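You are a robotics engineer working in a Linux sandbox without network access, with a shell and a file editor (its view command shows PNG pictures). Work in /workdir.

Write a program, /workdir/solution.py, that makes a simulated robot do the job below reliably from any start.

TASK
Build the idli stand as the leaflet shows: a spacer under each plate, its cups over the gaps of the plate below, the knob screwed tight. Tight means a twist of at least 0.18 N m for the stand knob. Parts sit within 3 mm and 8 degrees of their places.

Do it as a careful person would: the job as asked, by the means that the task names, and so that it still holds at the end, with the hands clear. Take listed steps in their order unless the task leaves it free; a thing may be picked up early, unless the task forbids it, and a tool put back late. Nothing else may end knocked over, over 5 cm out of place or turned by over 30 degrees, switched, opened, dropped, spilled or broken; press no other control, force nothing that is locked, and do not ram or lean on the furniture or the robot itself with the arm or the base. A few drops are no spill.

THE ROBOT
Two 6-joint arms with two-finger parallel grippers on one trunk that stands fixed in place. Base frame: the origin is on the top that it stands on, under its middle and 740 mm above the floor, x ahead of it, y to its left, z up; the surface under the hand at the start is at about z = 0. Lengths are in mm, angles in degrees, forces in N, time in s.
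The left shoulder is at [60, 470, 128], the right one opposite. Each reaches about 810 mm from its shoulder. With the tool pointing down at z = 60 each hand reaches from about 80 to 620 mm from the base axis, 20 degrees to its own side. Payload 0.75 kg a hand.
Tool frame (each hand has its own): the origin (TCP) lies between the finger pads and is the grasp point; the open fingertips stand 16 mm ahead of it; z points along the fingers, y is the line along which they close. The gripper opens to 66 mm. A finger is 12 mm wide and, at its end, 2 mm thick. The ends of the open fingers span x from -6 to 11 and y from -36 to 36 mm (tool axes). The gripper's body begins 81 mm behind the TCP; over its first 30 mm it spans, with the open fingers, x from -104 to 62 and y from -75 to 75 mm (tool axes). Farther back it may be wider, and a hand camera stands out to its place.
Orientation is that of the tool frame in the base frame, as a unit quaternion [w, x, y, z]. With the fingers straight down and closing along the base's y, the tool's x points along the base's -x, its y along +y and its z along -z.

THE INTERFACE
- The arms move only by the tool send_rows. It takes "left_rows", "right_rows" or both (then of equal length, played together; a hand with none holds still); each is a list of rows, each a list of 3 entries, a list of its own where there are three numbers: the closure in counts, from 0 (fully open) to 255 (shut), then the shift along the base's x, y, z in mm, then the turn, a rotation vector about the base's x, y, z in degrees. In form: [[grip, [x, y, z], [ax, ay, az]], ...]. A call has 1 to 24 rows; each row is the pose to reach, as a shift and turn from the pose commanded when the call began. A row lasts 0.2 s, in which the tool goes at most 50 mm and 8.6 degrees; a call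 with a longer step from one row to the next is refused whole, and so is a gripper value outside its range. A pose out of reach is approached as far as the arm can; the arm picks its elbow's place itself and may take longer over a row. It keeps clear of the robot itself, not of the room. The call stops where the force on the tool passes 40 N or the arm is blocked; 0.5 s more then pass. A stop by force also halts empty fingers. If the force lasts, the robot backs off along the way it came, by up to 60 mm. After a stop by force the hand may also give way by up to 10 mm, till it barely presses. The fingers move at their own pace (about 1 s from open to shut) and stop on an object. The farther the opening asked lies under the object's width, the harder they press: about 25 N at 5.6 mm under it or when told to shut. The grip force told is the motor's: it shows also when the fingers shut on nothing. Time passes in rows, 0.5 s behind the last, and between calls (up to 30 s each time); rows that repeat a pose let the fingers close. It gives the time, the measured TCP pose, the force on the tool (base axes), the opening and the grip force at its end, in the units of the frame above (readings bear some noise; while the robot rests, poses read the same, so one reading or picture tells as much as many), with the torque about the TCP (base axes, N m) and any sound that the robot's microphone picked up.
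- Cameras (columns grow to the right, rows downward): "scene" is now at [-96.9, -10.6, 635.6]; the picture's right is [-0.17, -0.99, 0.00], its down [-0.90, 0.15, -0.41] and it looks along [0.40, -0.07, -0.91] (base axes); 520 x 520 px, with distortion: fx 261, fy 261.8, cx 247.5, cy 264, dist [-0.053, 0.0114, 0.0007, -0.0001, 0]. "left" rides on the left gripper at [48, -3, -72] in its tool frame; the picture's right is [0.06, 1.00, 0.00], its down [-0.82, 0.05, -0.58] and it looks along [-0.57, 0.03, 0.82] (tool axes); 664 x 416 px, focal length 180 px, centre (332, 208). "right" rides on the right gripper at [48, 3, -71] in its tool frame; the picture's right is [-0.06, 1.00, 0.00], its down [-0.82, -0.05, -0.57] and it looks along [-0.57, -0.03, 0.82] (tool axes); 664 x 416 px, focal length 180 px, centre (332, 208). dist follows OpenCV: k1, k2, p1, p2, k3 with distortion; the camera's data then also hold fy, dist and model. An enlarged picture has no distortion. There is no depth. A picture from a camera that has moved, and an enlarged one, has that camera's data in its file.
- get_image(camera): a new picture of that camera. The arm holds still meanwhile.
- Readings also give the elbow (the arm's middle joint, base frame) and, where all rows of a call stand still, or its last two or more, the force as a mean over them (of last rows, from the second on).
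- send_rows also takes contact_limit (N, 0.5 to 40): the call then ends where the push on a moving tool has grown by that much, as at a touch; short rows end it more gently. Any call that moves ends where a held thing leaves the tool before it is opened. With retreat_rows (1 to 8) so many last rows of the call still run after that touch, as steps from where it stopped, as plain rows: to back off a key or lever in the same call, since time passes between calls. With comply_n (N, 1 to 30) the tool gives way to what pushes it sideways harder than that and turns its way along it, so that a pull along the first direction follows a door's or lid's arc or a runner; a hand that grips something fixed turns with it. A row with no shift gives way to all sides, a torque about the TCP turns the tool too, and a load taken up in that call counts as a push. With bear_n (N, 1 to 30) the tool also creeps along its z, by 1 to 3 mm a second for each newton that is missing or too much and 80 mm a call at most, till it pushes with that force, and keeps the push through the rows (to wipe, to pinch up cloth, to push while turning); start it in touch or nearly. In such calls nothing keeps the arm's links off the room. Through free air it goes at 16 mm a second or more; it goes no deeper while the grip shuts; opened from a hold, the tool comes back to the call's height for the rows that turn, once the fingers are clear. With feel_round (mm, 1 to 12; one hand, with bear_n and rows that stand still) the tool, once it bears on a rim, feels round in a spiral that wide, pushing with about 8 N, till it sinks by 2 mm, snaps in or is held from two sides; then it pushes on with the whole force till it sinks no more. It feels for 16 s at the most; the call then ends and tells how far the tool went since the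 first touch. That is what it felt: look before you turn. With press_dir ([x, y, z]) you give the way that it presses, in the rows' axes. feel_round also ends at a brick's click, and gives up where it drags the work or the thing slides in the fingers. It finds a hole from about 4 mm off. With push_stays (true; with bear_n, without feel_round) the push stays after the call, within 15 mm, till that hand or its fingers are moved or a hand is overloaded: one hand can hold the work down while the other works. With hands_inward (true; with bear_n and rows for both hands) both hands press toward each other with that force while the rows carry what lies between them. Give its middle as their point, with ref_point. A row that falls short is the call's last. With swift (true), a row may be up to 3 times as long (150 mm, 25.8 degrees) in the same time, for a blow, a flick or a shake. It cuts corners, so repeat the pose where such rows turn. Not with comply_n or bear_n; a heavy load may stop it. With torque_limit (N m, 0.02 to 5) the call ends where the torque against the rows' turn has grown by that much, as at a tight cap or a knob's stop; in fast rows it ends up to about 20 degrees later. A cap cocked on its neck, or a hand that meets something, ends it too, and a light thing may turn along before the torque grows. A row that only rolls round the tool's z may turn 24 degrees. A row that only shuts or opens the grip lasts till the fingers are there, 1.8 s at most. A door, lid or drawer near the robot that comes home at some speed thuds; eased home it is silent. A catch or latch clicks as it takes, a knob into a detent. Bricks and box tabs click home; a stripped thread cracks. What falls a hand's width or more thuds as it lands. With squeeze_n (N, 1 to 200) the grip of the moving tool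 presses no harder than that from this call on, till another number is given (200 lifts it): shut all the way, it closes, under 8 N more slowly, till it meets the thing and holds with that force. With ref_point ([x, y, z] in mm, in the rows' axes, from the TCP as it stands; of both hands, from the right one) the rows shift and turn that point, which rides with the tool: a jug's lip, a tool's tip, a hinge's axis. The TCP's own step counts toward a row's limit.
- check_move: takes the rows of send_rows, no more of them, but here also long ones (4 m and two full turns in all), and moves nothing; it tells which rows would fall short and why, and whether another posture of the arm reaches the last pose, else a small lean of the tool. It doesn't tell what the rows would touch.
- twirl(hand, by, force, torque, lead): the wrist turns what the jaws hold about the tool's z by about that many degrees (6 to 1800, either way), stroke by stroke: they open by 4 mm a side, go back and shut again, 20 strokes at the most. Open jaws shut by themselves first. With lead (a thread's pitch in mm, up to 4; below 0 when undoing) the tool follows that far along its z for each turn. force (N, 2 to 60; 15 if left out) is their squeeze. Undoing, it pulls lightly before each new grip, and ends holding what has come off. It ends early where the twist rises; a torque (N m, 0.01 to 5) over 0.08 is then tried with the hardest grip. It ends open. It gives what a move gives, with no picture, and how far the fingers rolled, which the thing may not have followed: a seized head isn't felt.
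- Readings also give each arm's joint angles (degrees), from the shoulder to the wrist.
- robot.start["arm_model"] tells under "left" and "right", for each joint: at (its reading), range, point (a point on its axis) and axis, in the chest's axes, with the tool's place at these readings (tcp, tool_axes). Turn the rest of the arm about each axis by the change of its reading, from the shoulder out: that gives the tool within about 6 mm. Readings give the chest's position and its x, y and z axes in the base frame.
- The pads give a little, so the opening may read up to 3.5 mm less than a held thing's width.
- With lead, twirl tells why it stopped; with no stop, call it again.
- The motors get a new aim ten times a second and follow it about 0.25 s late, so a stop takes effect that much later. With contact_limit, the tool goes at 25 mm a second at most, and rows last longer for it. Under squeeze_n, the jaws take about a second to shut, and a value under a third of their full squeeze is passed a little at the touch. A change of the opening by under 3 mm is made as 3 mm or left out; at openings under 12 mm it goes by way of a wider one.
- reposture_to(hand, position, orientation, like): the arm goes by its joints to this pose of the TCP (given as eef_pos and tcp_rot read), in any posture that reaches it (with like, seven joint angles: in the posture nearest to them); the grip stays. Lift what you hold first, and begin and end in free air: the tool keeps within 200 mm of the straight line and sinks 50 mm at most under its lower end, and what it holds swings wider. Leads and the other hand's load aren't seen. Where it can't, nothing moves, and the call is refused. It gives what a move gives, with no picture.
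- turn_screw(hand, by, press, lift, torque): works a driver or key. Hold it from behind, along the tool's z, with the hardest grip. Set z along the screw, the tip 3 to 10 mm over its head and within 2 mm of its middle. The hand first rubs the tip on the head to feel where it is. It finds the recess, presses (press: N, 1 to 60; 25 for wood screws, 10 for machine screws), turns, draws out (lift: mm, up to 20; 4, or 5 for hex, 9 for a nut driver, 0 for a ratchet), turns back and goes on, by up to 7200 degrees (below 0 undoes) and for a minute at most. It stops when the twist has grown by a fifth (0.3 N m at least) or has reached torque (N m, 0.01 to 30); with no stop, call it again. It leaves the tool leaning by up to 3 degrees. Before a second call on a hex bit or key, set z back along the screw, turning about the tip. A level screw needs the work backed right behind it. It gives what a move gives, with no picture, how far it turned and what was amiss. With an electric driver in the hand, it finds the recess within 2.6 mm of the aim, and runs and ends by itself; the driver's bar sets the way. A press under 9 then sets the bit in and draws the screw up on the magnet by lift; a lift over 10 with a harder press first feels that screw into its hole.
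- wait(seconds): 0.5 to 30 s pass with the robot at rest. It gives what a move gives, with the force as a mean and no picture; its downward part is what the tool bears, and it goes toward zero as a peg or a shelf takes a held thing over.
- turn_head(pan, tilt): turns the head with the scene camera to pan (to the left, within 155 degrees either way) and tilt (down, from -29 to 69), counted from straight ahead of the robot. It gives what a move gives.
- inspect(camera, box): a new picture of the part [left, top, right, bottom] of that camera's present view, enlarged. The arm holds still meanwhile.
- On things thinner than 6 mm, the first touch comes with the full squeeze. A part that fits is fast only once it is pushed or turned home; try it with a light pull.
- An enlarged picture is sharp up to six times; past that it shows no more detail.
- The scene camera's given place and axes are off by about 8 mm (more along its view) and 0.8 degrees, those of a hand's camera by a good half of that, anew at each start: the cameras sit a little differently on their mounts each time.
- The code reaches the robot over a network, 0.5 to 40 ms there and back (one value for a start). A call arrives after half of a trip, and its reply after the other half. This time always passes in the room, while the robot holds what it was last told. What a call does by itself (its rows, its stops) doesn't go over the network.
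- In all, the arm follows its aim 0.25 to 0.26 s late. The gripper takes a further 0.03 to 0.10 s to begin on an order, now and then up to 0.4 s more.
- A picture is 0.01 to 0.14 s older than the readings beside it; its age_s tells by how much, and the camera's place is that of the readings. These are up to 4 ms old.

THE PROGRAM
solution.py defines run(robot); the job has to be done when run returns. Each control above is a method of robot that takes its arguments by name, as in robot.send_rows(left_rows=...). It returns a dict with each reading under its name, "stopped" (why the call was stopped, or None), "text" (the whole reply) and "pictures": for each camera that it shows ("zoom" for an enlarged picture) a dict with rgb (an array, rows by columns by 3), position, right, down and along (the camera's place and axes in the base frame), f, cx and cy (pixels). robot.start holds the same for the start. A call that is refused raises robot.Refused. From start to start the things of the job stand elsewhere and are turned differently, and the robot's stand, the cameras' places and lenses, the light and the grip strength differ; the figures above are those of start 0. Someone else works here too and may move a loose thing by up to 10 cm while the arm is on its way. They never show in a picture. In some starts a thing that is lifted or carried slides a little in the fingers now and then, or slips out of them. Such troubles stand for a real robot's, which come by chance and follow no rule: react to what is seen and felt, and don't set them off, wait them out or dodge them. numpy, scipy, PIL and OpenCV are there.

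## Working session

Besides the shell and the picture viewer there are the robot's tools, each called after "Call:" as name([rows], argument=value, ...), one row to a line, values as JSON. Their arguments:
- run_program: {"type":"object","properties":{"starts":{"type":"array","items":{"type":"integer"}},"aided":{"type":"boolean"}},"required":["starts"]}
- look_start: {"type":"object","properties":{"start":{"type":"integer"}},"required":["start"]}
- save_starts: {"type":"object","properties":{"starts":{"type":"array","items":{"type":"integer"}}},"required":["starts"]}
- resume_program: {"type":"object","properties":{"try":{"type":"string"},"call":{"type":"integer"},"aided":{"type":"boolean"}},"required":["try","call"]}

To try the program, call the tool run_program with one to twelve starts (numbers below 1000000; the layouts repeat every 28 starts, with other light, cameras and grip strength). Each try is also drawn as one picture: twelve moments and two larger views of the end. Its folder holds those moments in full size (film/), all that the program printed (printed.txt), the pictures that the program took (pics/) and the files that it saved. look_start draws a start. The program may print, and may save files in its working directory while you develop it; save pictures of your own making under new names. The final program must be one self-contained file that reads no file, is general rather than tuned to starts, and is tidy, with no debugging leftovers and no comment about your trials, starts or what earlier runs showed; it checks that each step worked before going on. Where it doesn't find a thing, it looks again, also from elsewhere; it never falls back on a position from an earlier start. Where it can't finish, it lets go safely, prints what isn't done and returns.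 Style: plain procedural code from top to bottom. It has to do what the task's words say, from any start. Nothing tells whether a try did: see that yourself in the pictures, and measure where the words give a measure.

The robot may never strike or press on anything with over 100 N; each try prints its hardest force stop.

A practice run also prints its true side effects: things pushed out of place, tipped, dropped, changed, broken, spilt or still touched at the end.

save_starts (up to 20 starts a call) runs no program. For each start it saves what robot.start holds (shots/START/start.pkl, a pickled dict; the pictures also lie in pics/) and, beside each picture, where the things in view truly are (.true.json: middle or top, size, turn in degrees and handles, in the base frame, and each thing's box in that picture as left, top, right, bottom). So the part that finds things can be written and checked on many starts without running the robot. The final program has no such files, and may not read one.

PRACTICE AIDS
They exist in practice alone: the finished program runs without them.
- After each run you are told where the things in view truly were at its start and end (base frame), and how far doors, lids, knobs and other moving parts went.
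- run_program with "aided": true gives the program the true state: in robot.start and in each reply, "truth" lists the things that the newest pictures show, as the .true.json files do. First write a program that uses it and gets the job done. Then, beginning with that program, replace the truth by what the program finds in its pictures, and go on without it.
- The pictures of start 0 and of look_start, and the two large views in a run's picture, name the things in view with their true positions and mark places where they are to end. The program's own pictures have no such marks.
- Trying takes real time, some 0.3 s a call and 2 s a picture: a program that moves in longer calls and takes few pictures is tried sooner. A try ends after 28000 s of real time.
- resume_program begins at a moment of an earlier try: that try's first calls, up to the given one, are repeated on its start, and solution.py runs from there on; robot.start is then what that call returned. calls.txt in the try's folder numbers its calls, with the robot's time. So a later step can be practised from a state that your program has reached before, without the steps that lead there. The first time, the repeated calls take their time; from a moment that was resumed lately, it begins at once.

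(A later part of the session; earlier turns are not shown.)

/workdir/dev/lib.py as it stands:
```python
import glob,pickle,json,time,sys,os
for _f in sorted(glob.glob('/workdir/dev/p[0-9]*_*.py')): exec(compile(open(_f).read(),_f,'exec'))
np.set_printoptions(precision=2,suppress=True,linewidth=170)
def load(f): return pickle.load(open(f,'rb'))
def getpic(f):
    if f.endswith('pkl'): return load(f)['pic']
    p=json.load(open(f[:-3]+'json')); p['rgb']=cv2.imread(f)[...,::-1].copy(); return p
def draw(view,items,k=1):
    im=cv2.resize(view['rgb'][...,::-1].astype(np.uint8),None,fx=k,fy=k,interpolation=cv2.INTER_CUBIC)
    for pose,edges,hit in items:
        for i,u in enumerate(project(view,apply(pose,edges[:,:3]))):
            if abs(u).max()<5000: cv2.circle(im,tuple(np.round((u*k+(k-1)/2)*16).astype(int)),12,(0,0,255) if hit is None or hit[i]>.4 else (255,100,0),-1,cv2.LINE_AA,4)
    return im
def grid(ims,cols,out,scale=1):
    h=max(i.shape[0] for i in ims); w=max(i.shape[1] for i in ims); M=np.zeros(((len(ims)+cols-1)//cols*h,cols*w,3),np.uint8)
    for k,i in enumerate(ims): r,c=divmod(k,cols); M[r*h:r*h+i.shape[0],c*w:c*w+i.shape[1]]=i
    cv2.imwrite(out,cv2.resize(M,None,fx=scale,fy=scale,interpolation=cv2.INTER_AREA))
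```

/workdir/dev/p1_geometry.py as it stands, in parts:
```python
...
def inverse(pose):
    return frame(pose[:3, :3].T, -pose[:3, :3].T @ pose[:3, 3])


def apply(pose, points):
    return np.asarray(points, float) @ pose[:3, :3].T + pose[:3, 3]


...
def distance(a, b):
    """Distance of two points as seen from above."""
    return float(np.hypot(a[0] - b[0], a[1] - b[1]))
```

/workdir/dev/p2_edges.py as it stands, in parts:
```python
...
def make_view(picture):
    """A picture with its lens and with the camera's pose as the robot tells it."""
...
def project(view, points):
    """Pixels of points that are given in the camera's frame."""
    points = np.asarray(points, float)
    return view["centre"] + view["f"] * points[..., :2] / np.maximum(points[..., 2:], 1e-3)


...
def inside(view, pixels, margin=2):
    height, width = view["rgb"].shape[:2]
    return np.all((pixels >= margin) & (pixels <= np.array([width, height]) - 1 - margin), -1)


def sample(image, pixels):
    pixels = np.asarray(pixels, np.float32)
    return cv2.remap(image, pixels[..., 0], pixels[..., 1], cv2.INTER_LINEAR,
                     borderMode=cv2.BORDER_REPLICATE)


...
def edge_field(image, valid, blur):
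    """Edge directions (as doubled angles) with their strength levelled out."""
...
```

View /tmp/g.png

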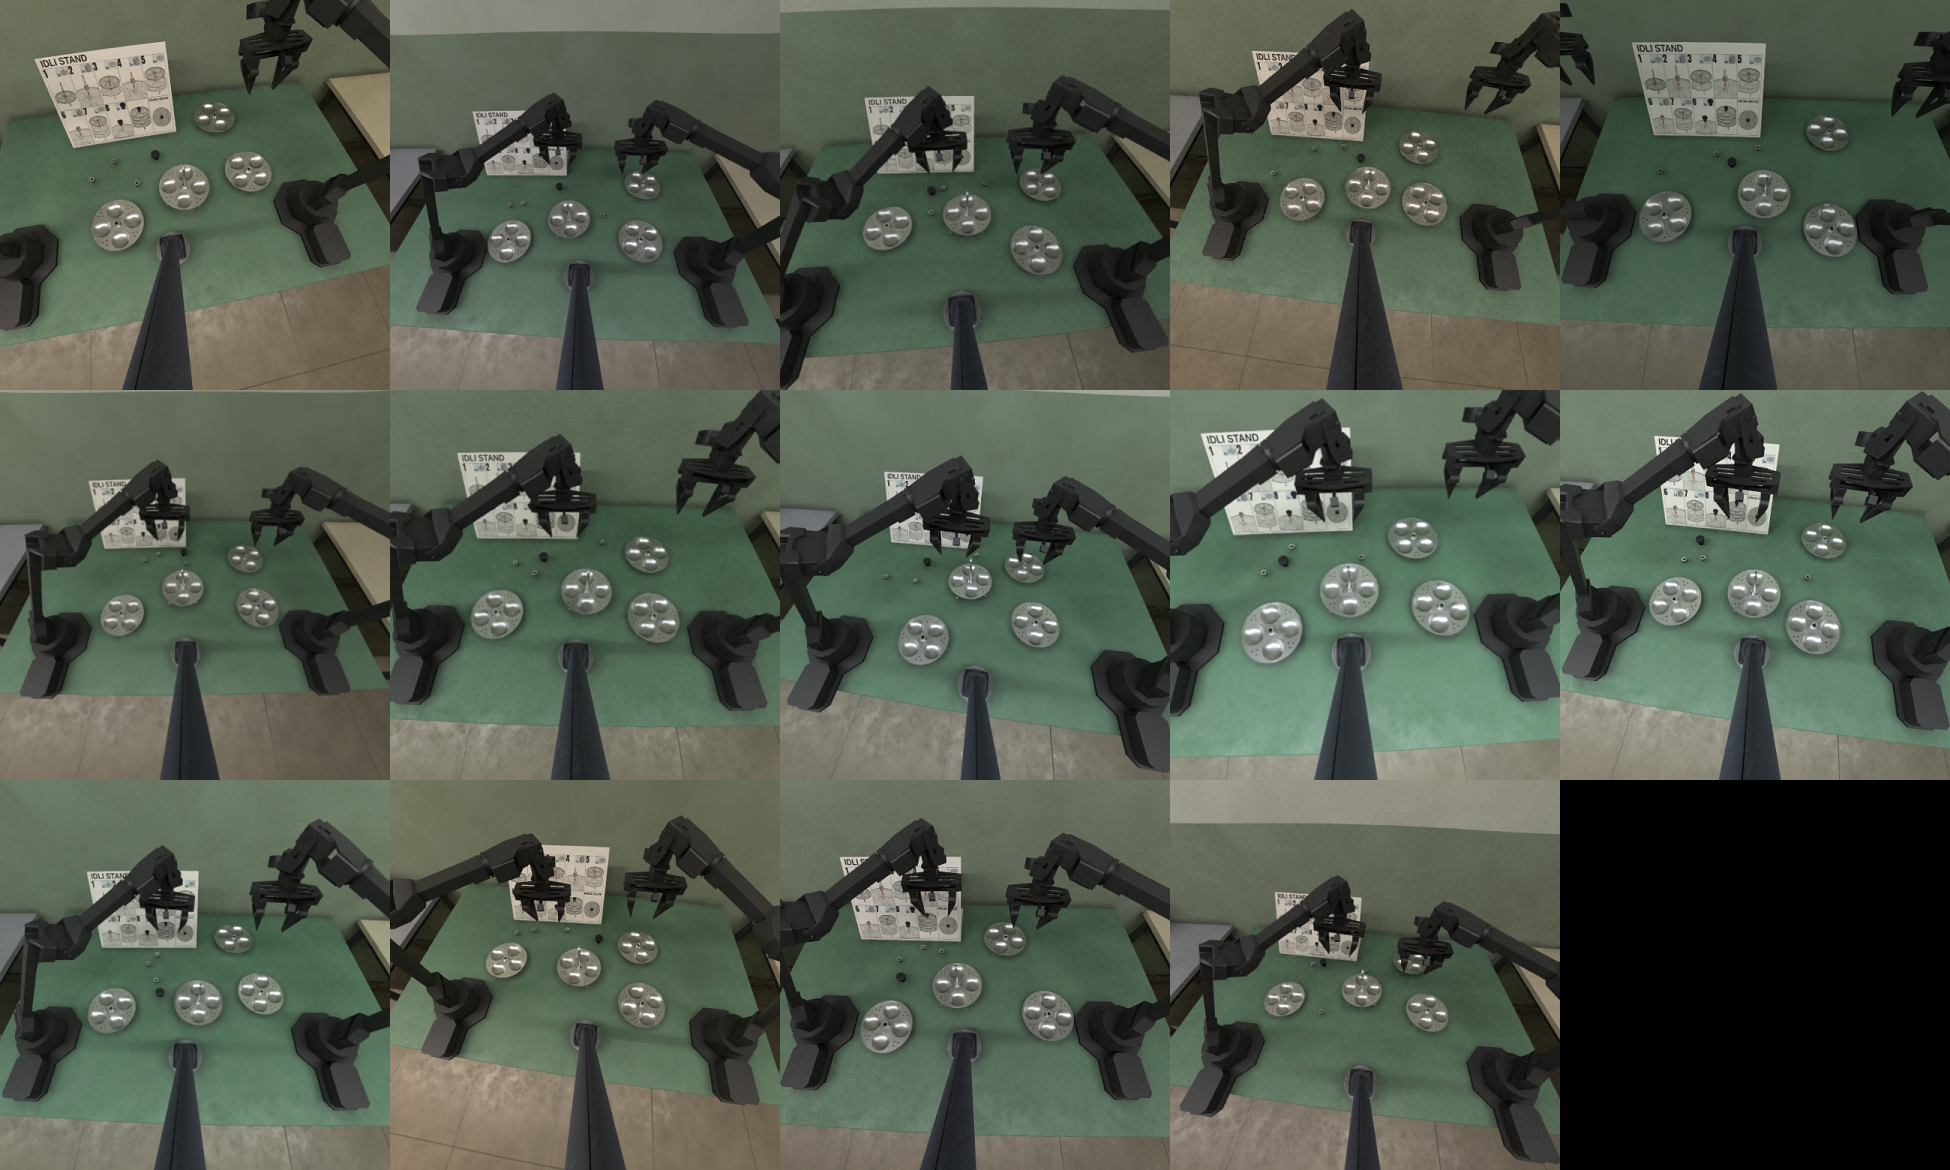

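View /workdir/runs/006_start0/film.png

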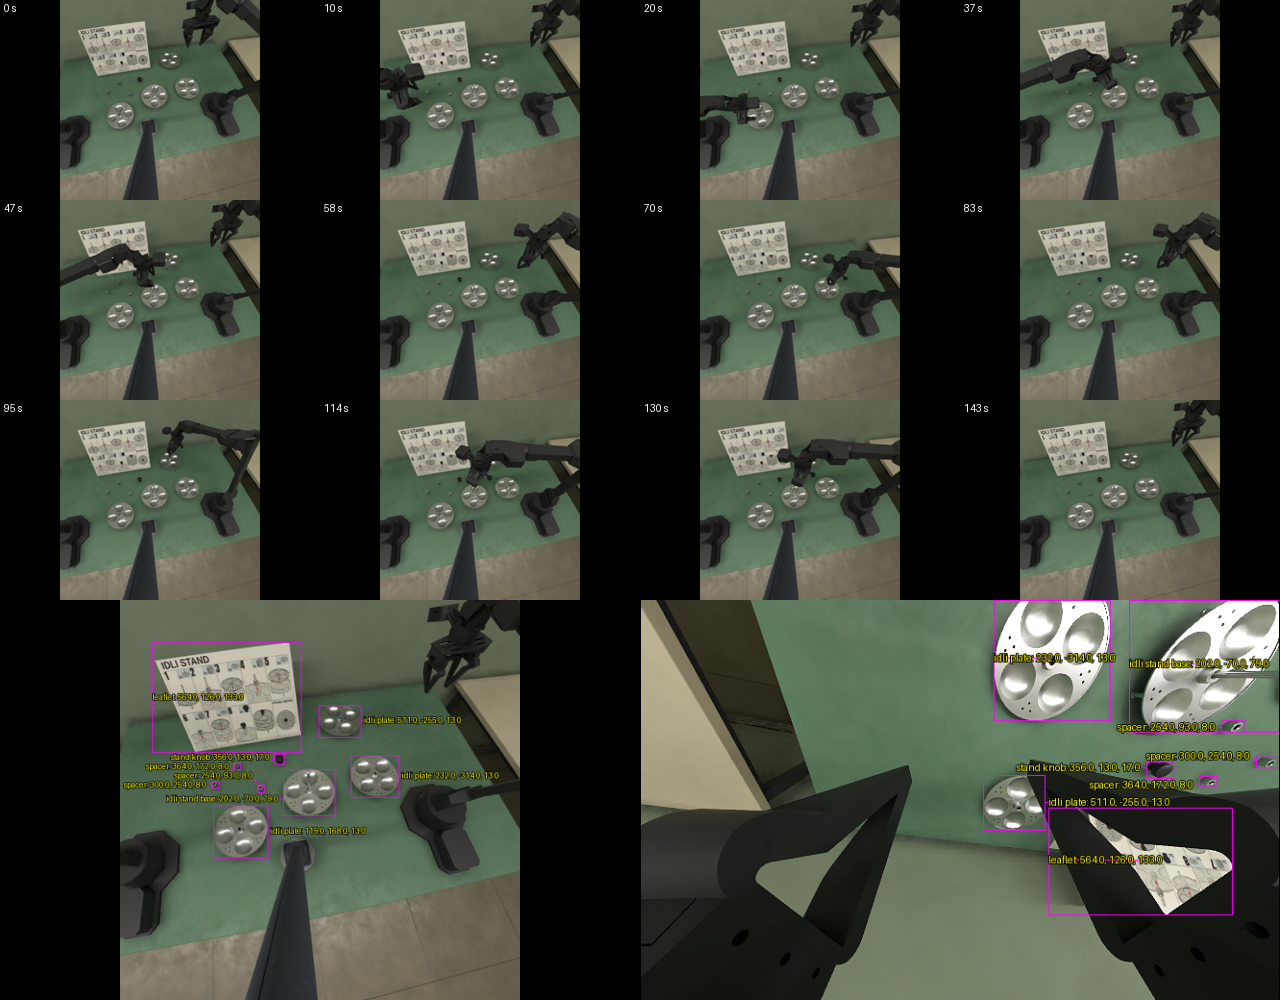

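```bash
cd /workdir; cat > dev/p4_map.py <<'E'

# ---------------------------------------------------------------- a map of the table

MAP_CORNER, MAP_SIZE, MAP_STEP = np.array([-110.0, -600.0]), (435, 600), 2.0


def table_map(views):
    """The table as from above (rows along x, columns along y) and where it was seen."""
    cells = np.stack(np.meshgrid(*map(np.arange, MAP_SIZE), indexing="ij"), -1)
    points = np.concatenate([MAP_CORNER + MAP_STEP * cells, np.full((*MAP_SIZE, 1), PLATE_REST)], -1)
    image, finest = np.zeros((*MAP_SIZE, 3), np.float32), np.zeros(MAP_SIZE)
    for view in views:
        local = apply(inverse(view["pose"]), points)
        pixels = project(view, local)
        fineness = view["f"] / np.linalg.norm(local, axis=-1) * inside(view, pixels)
        if "hidden" in view:
            fineness *= sample(view["hidden"], pixels) == 0
        better = fineness > finest
        image[better] = sample(cv2.GaussianBlur(view["rgb"], (0, 0), 0.8), pixels)[better]
        finest[better] = fineness[better]
    return image, finest > 0


def map_place(cell):
    return np.r_[MAP_CORNER + MAP_STEP * np.asarray(cell, float), 0.0]


def map_cell(place):
    return (np.asarray(place)[..., :2] - MAP_CORNER) / MAP_STEP


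def disc(radius):
    size = int(radius / MAP_STEP)
    x, y = np.mgrid[-size:size + 1, -size:size + 1]
    return (np.hypot(x, y) <= radius / MAP_STEP).astype(np.float32)


def read_map(image, seen):
    """Which cells differ from the table, and their brightness in terms of the table's."""
    tone = np.log(image + 8)
    light = tone.mean(2)
    hue = tone - light[..., None]
    middle = np.zeros(MAP_SIZE, bool)
    middle[80:290, 100:500] = True
    table_hue = np.median(hue[middle & seen], 0)
    likeness = hue @ table_hue / (table_hue @ table_hue)
    bare = (seen & (likeness > 0.7)).astype(np.float32)
    around = (cv2.blur(light * bare, (41, 41)) + 0.01 * np.median(light[bare > 0])) / (cv2.blur(bare, (41, 41)) + 0.01)
    brightness = np.exp(light - around)
    return seen & ((likeness < 0.6) | (brightness < 0.55)), brightness
E
cat > /tmp/a.py <<'E'
exec(open('dev/lib.py').read())
ims=[]
for s in (0,2,8):
    views=[make_view(getpic(f)) for f in sorted(glob.glob(f'runs/006_start{s}/scene_t*.pkl'))]
    for v in views: v['pose']=v['told']
    t=time.time(); im,seen=table_map(views); m,b=read_map(im,seen); print(time.time()-t)
    ims.append(im[::-1,::-1,::-1].astype(np.uint8)); 
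    ims.append(cv2.cvtColor((m*np.clip(60+100*b,0,255))[::-1,::-1].astype(np.uint8),cv2.COLOR_GRAY2BGR))
grid(ims,2,'/tmp/g.png',1.2)
E
python3 /tmp/a.py
```

```text
0.18872833251953125
0.15035510063171387
0.14346861839294434
```

View /tmp/g.png

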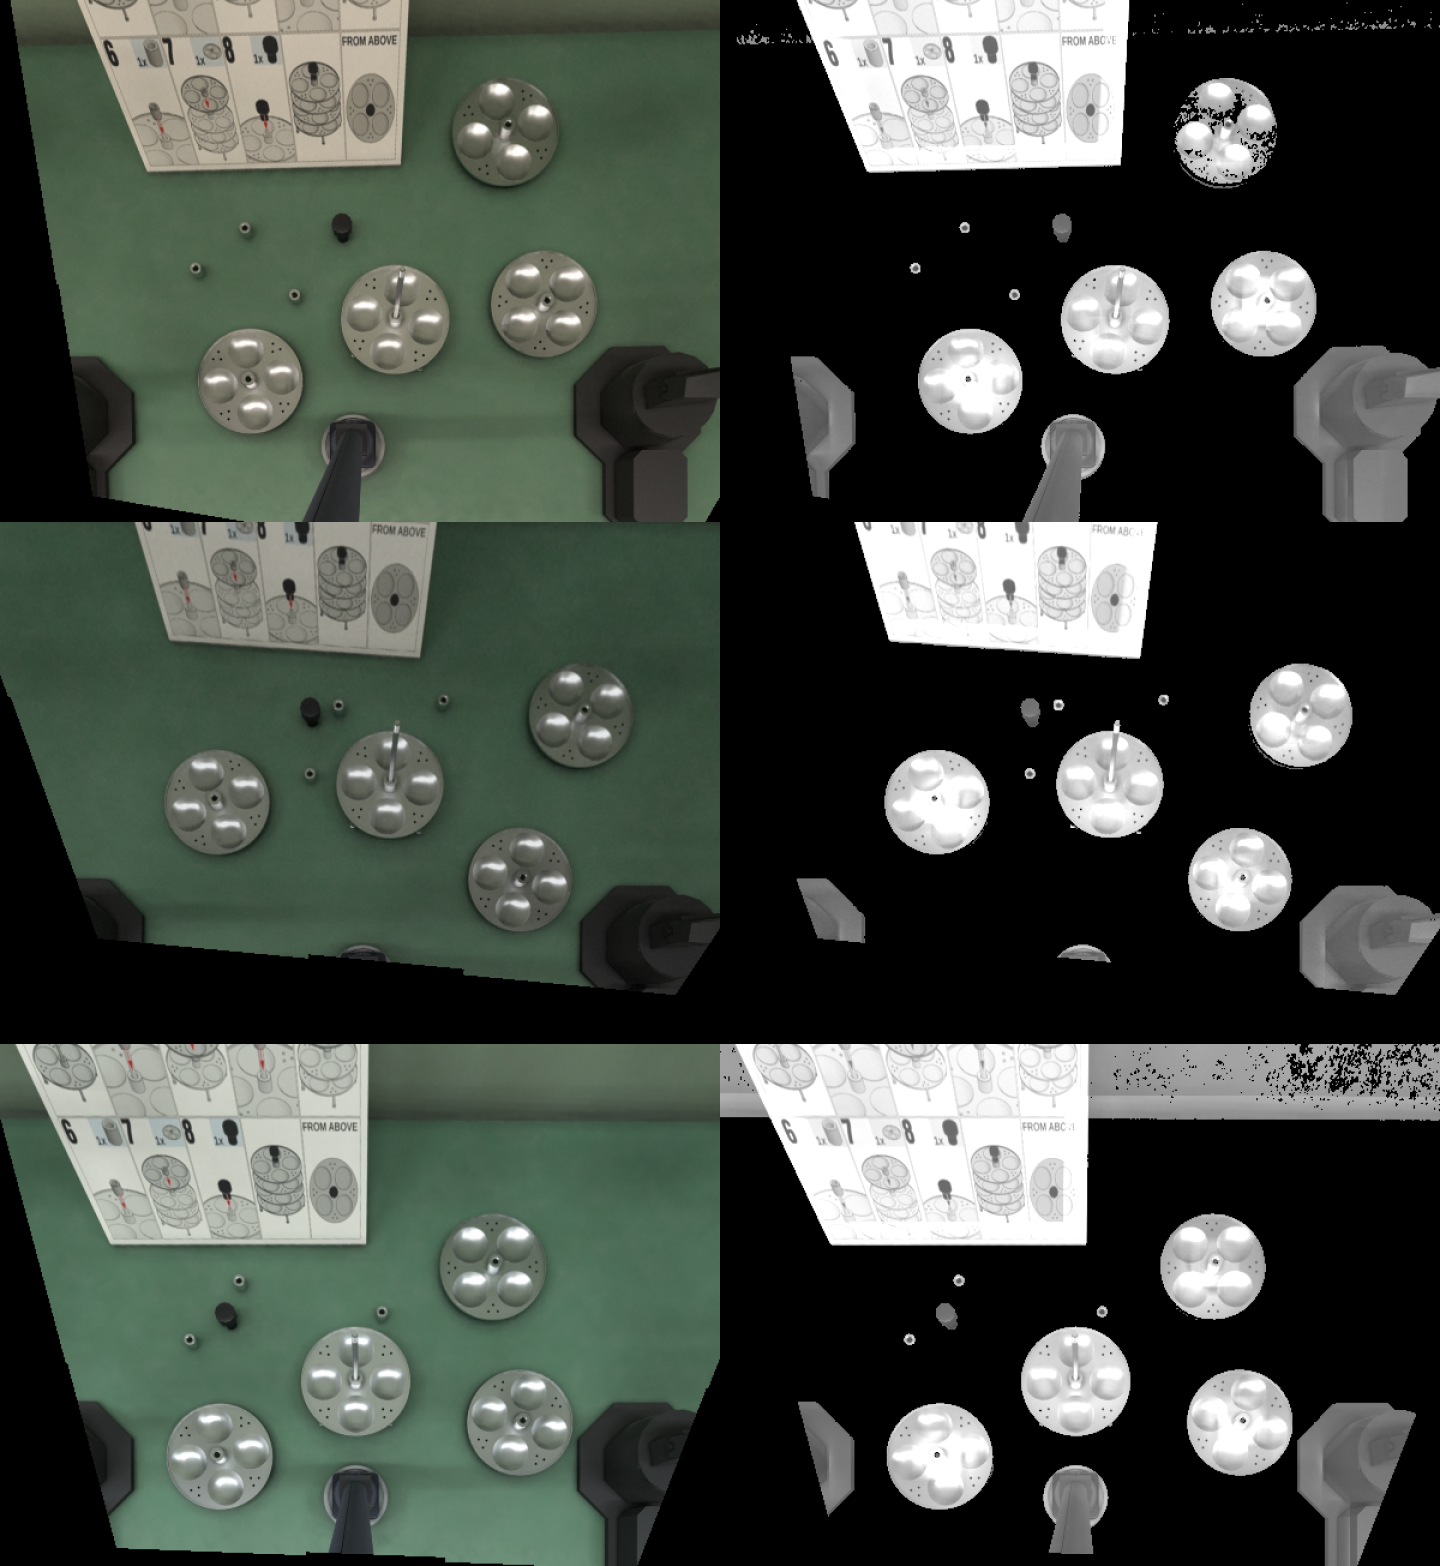

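```bash
cd /workdir; cat > dev/p4_map.py <<'E'

# ---------------------------------------------------------------- a map of the table

MAP_CORNER, MAP_SIZE, MAP_STEP = np.array([-110.0, -600.0]), (435, 600), 2.0


def map_place(cell):
    """The point of the map's plane at a cell (row, column)."""
    flat = MAP_CORNER + MAP_STEP * np.asarray(cell, float)
    return np.concatenate([flat, np.full_like(flat[..., :1], PLATE_REST)], -1)


MAP_POINTS = map_place(np.stack(np.meshgrid(*map(np.arange, MAP_SIZE), indexing="ij"), -1))


def table_map(views):
    """The table as from above, which cells were seen, and which of these aren't bare."""
    image, finest = np.zeros((*MAP_SIZE, 3), np.float32), np.zeros(MAP_SIZE)
    for view in views:
        local = apply(inverse(view["pose"]), MAP_POINTS)
        pixels = project(view, local)
        fineness = view["f"] / np.linalg.norm(local, axis=-1) * inside(view, pixels)
        better = fineness > finest
        image[better] = sample(cv2.GaussianBlur(view["rgb"], (0, 0), 0.8), pixels)[better]
        finest[better] = fineness[better]
    seen = finest > 0
    tone = np.log(image + 8)
    light = tone.mean(2)
    hue = tone - light[..., None]
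    middle = seen & (abs(MAP_POINTS[..., 0] - 260) < 200) & (abs(MAP_POINTS[..., 1]) < 400)
    table_hue = np.median(hue[middle if middle.any() else seen], 0)
    likeness = hue @ table_hue / (table_hue @ table_hue)
    bare = (seen & (likeness > 0.7)).astype(np.float32)
    around = ((cv2.blur(light * bare, (41, 41)) + 0.01 * np.median(light[bare > 0]))
              / (cv2.blur(bare, (41, 41)) + 0.01))
    brightness = np.exp(light - around)
    return {"image": image, "seen": seen, "brightness": brightness,
            "taken": seen & ((likeness < 0.6) | (brightness < 0.55))}


def rims_on_map(chart):
    """Places where the map shows a round rim of a plate's size, the clearest first."""
    field = edge_field(chart["image"], cv2.erode(chart["seen"].astype(np.uint8), np.ones((5, 5))), 1.3)
    half = 48
    row, column = np.mgrid[-half:half + 1, -half:half + 1]
    ring = abs(np.hypot(row, column) * MAP_STEP - PLATE_RADIUS - 1) < 2
    angle = 2 * np.arctan2(row, column)
    stencil = np.stack([np.cos(angle) * ring, np.sin(angle) * ring], -1) / ring.sum()
    padded = np.pad(field, ((half, half), (half, half), (0, 0)))
    scores = cv2.matchTemplate(padded, stencil.astype(np.float32), cv2.TM_CCORR)
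    places = []
    while scores.max() > 0.15 and len(places) < 7:
        place = map_place(np.unravel_index(scores.argmax(), MAP_SIZE))
        print("rim", place.round(), round(float(scores.max()), 2))  #dbg2
        scores[np.linalg.norm(MAP_POINTS - place, axis=-1) < 60] = 0
        places.append(place)
    return places


def leaflet_on_map(chart):
    """The ends of the leaflet's front foot (left, right), or None."""
    white = (chart["taken"] & (chart["brightness"] > 1.25)).astype(np.uint8)
    white = cv2.morphologyEx(white, cv2.MORPH_CLOSE, np.ones((5, 5)))
    outlines = cv2.findContours(cv2.morphologyEx(white, cv2.MORPH_OPEN, np.ones((7, 7))),
                                cv2.RETR_EXTERNAL, cv2.CHAIN_APPROX_NONE)[0]
    feet = []
    for outline in outlines:
        corners = map_place(cv2.approxPolyDP(outline, 4, True)[:, 0, ::-1])
        for a, b in zip(corners, np.roll(corners, -1, 0)):
            if 250 < distance(a, b) < 480 and abs(a[1] - b[1]) > 2 * abs(a[0] - b[0]):
                feet.append(np.array([a, b] if a[1] > b[1] else [b, a]))
    return min(feet, key=lambda foot: foot[:, 0].sum(), default=None)


def specks_on_map(chart, covered):
    """Small things on the map as (kind, place), the likeliest first."""
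    taken = cv2.morphologyEx((chart["taken"] & ~covered).astype(np.uint8), cv2.MORPH_CLOSE, np.ones((3, 3)))
    count, labels, stats, centres = cv2.connectedComponentsWithStats(taken)
    specks = []
    for label in range(1, count):
        area, length = stats[label, 4] * MAP_STEP ** 2, stats[label, 2:4].max() * MAP_STEP
        if not (80 < area < 2600 and 10 < length < 85):
            continue
        cells = (labels == label).astype(np.uint8)
        halo = cv2.dilate(cells, np.ones((11, 11))) > cv2.dilate(cells, np.ones((3, 3)))
        alone = 1 - (chart["taken"] | ~chart["seen"])[halo].mean()
        black = np.median(chart["brightness"][cells > 0]) < 0.65 and area > 600
        misfit = abs(np.log(area / (1200 if black else 280)))
        print("speck", map_place(centres[label, ::-1]).round(), area, length, round(alone, 2), np.median(chart["brightness"][cells > 0]).round(2))  #dbg2
        if alone > 0.5 and misfit < 1.1:
            specks.append((misfit - 3 * alone, "knob" if black else "spacer", map_place(centres[label, ::-1])))
    return [speck[1:] for speck in sorted(specks, key=lambda speck: speck[0])]

E
cat > /tmp/a.py <<'E'
exec(open('dev/lib.py').read())
for s in (0,2,8):
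    views=[make_view(getpic(f)) for f in sorted(glob.glob(f'runs/006_start{s}/scene_t*.pkl'))]
    for v in views: v['pose']=v['told']
    t=time.time(); ch=table_map(views); P=rims_on_map(ch); print(leaflet_on_map(ch))
    cov=np.zeros(MAP_SIZE,bool)
    for p in P[:4]: cov|=np.linalg.norm(MAP_POINTS-p,axis=-1)<94
    print(specks_on_map(ch,cov),time.time()-t)
    for t in json.load(open(f'shots/{s}/pics/000_scene.true.json'))['things']: print('   ',t['name'],t['centre'],t['yaw'])
E
python3 /tmp/a.py
```

```text
rim [124. 182.  12.] 0.9
rim [ 252. -306.   12.] 0.84
rim [ 536. -242.   12.] 0.74
rim [228. -62.  12.] 0.56
rim [560. 294.  12.] 0.35
rim [ 62. 454.  12.] 0.31
rim [  96. -506.   12.] 0.31
[[474.  354.   11.5]
 [486.  -68.   11.5]]
speck [268. 108.  12.] 268.0 18.0 1.0 1.33
speck [312. 273.  12.] 260.0 18.0 1.0 1.34
speck [380.  28.  12.] 1220.0 48.0 1.0 0.5
speck [380. 191.  12.] 256.0 18.0 1.0 1.31
speck [692. 481.  12.] 212.0 36.0 0.94 0.83
speck [693. 543.  12.] 664.0 62.0 0.84 0.85
speck [ 708. -214.   12.] 184.0 28.0 0.96 0.84
speck [ 713. -393.   12.] 192.0 38.0 0.96 0.83
speck [ 712. -347.   12.] 272.0 40.0 0.98 0.81
speck [ 708. -276.   12.] 140.0 34.0 0.98 0.84
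speck [ 716. -502.   12.] 380.0 58.0 0.96 0.85
speck [ 716. -457.   12.] 244.0 24.0 0.95 0.86
[('knob', array([379.93,  28.49,  11.5 ])), ('spacer', array([267.88, 108.  ,  11.5 ])), ('spacer', array([311.94, 273.38,  11.5 ])), ('spacer', array([379.66, 191.03,  11.5 ])), ('spacer', array([ 711.88, -347.15,   11.5 ])), ('spacer', array([ 716.07, -456.56,   11.5 ])), ('spacer', array([ 716.13, -502.02,   11.5 ])), ('spacer', array([691.89, 480.91,  11.5 ])), ('spacer', array([ 713.04, -393.17,   11.5 ])), ('spacer', array([ 708.13, -214.35,   11.5 ])), ('spacer', array([ 708.11, -276.4 ,   11.5 ])), ('spacer', array([693.46, 542.89,  11.5 ]))] 0.2973783016204834
    idli stand base [202.0, -70.0, 79.0] -103.0
    spacer [364.0, 172.0, 8.0] -82.0
    idli plate [115.0, 168.0, 13.0] 97.0
    spacer [300.0, 254.0, 8.0] 66.0
    idli plate [232.0, -314.0, 13.0] -140.0
    spacer [254.0, 93.0, 8.0] -25.0
    idli plate [511.0, -255.0, 13.0] -75.0
    stand knob [356.0, 13.0, 17.0] -24.0
    leaflet [564.0, 126.0, 133.0] -90.0
rim [292. 238.  12.] 0.9
rim [ 162. -268.   12.] 0.89
rim [ 436. -368.   12.] 0.82
rim [320. -50.  12.] 0.71
rim [642. 248.  12.] 0.36
rim [630.  22.  12.] 0.27
rim [  68. -460.   12.] 0.27
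[[ 562.   316.    11.5]
 [ 538.  -102.    11.5]]
speck [340.  82.  12.] 272.0 18.0 1.0 1.3
speck [420. -63.  12.] 148.0 16.0 0.75 1.4
speck [442.  81.  12.] 1196.0 48.0 1.0 0.53
speck [454.  35.  12.] 284.0 18.0 1.0 1.38
speck [ 462. -140.   12.] 268.0 18.0 1.0 1.15
[('knob', array([442.39,  80.86,  11.5 ])), ('spacer', array([454.  ,  34.62,  11.5 ])), ('spacer', array([339.71,  82.26,  11.5 ])), ('spacer', array([ 462.45, -140.45,   11.5 ])), ('spacer', array([420.38, -62.54,  11.5 ]))] 0.2780420780181885
    idli stand base [311.0, -41.0, 79.0] -94.0
    spacer [337.0, 90.0, 8.0] 118.0
    idli plate [289.0, 244.0, 13.0] 22.0
    spacer [451.0, 44.0, 8.0] -27.0
    idli plate [168.0, -260.0, 13.0] -103.0
    spacer [463.0, -130.0, 8.0] -44.0
    idli plate [442.0, -359.0, 13.0] 119.0
    stand knob [435.0, 89.0, 17.0] 90.0
    leaflet [649.0, 114.0, 133.0] -93.0
rim [ 128. -268.   12.] 0.86
rim [ 72. 232.  12.] 0.85
rim [ 386. -222.   12.] 0.81
rim [200.   2.  12.] 0.55
rim [508. 360.  12.] 0.32
rim [510. 178.  12.] 0.32
rim [  60. -444.   12.] 0.3
[[426.  414.   11.5]
 [426.  -10.   11.5]]
speck [266. 283.  12.] 288.0 20.0 1.0 1.33
speck [306. 221.  12.] 1188.0 44.0 1.0 0.52
speck [313. -38.  12.] 280.0 20.0 1.0 1.22
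speck [365. 201.  12.] 296.0 20.0 1.0 1.26
[('spacer', array([312.83, -37.97,  11.5 ])), ('knob', array([305.53, 220.53,  11.5 ])), ('spacer', array([266.44, 282.92,  11.5 ])), ('spacer', array([364.78, 200.7 ,  11.5 ]))] 0.276752233505249
    idli stand base [185.0, 0.0, 79.0] -90.0
    spacer [260.0, 269.0, 8.0] -107.0
    idli plate [71.0, 222.0, 13.0] -170.0
    spacer [355.0, 190.0, 8.0] -132.0
    idli plate [127.0, -267.0, 13.0] -17.0
    spacer [306.0, -43.0, 8.0] -176.0
    idli plate [380.0, -223.0, 13.0] 46.0
    stand knob [294.0, 207.0, 17.0] -177.0
    leaflet [519.0, 194.0, 133.0] -90.0
```

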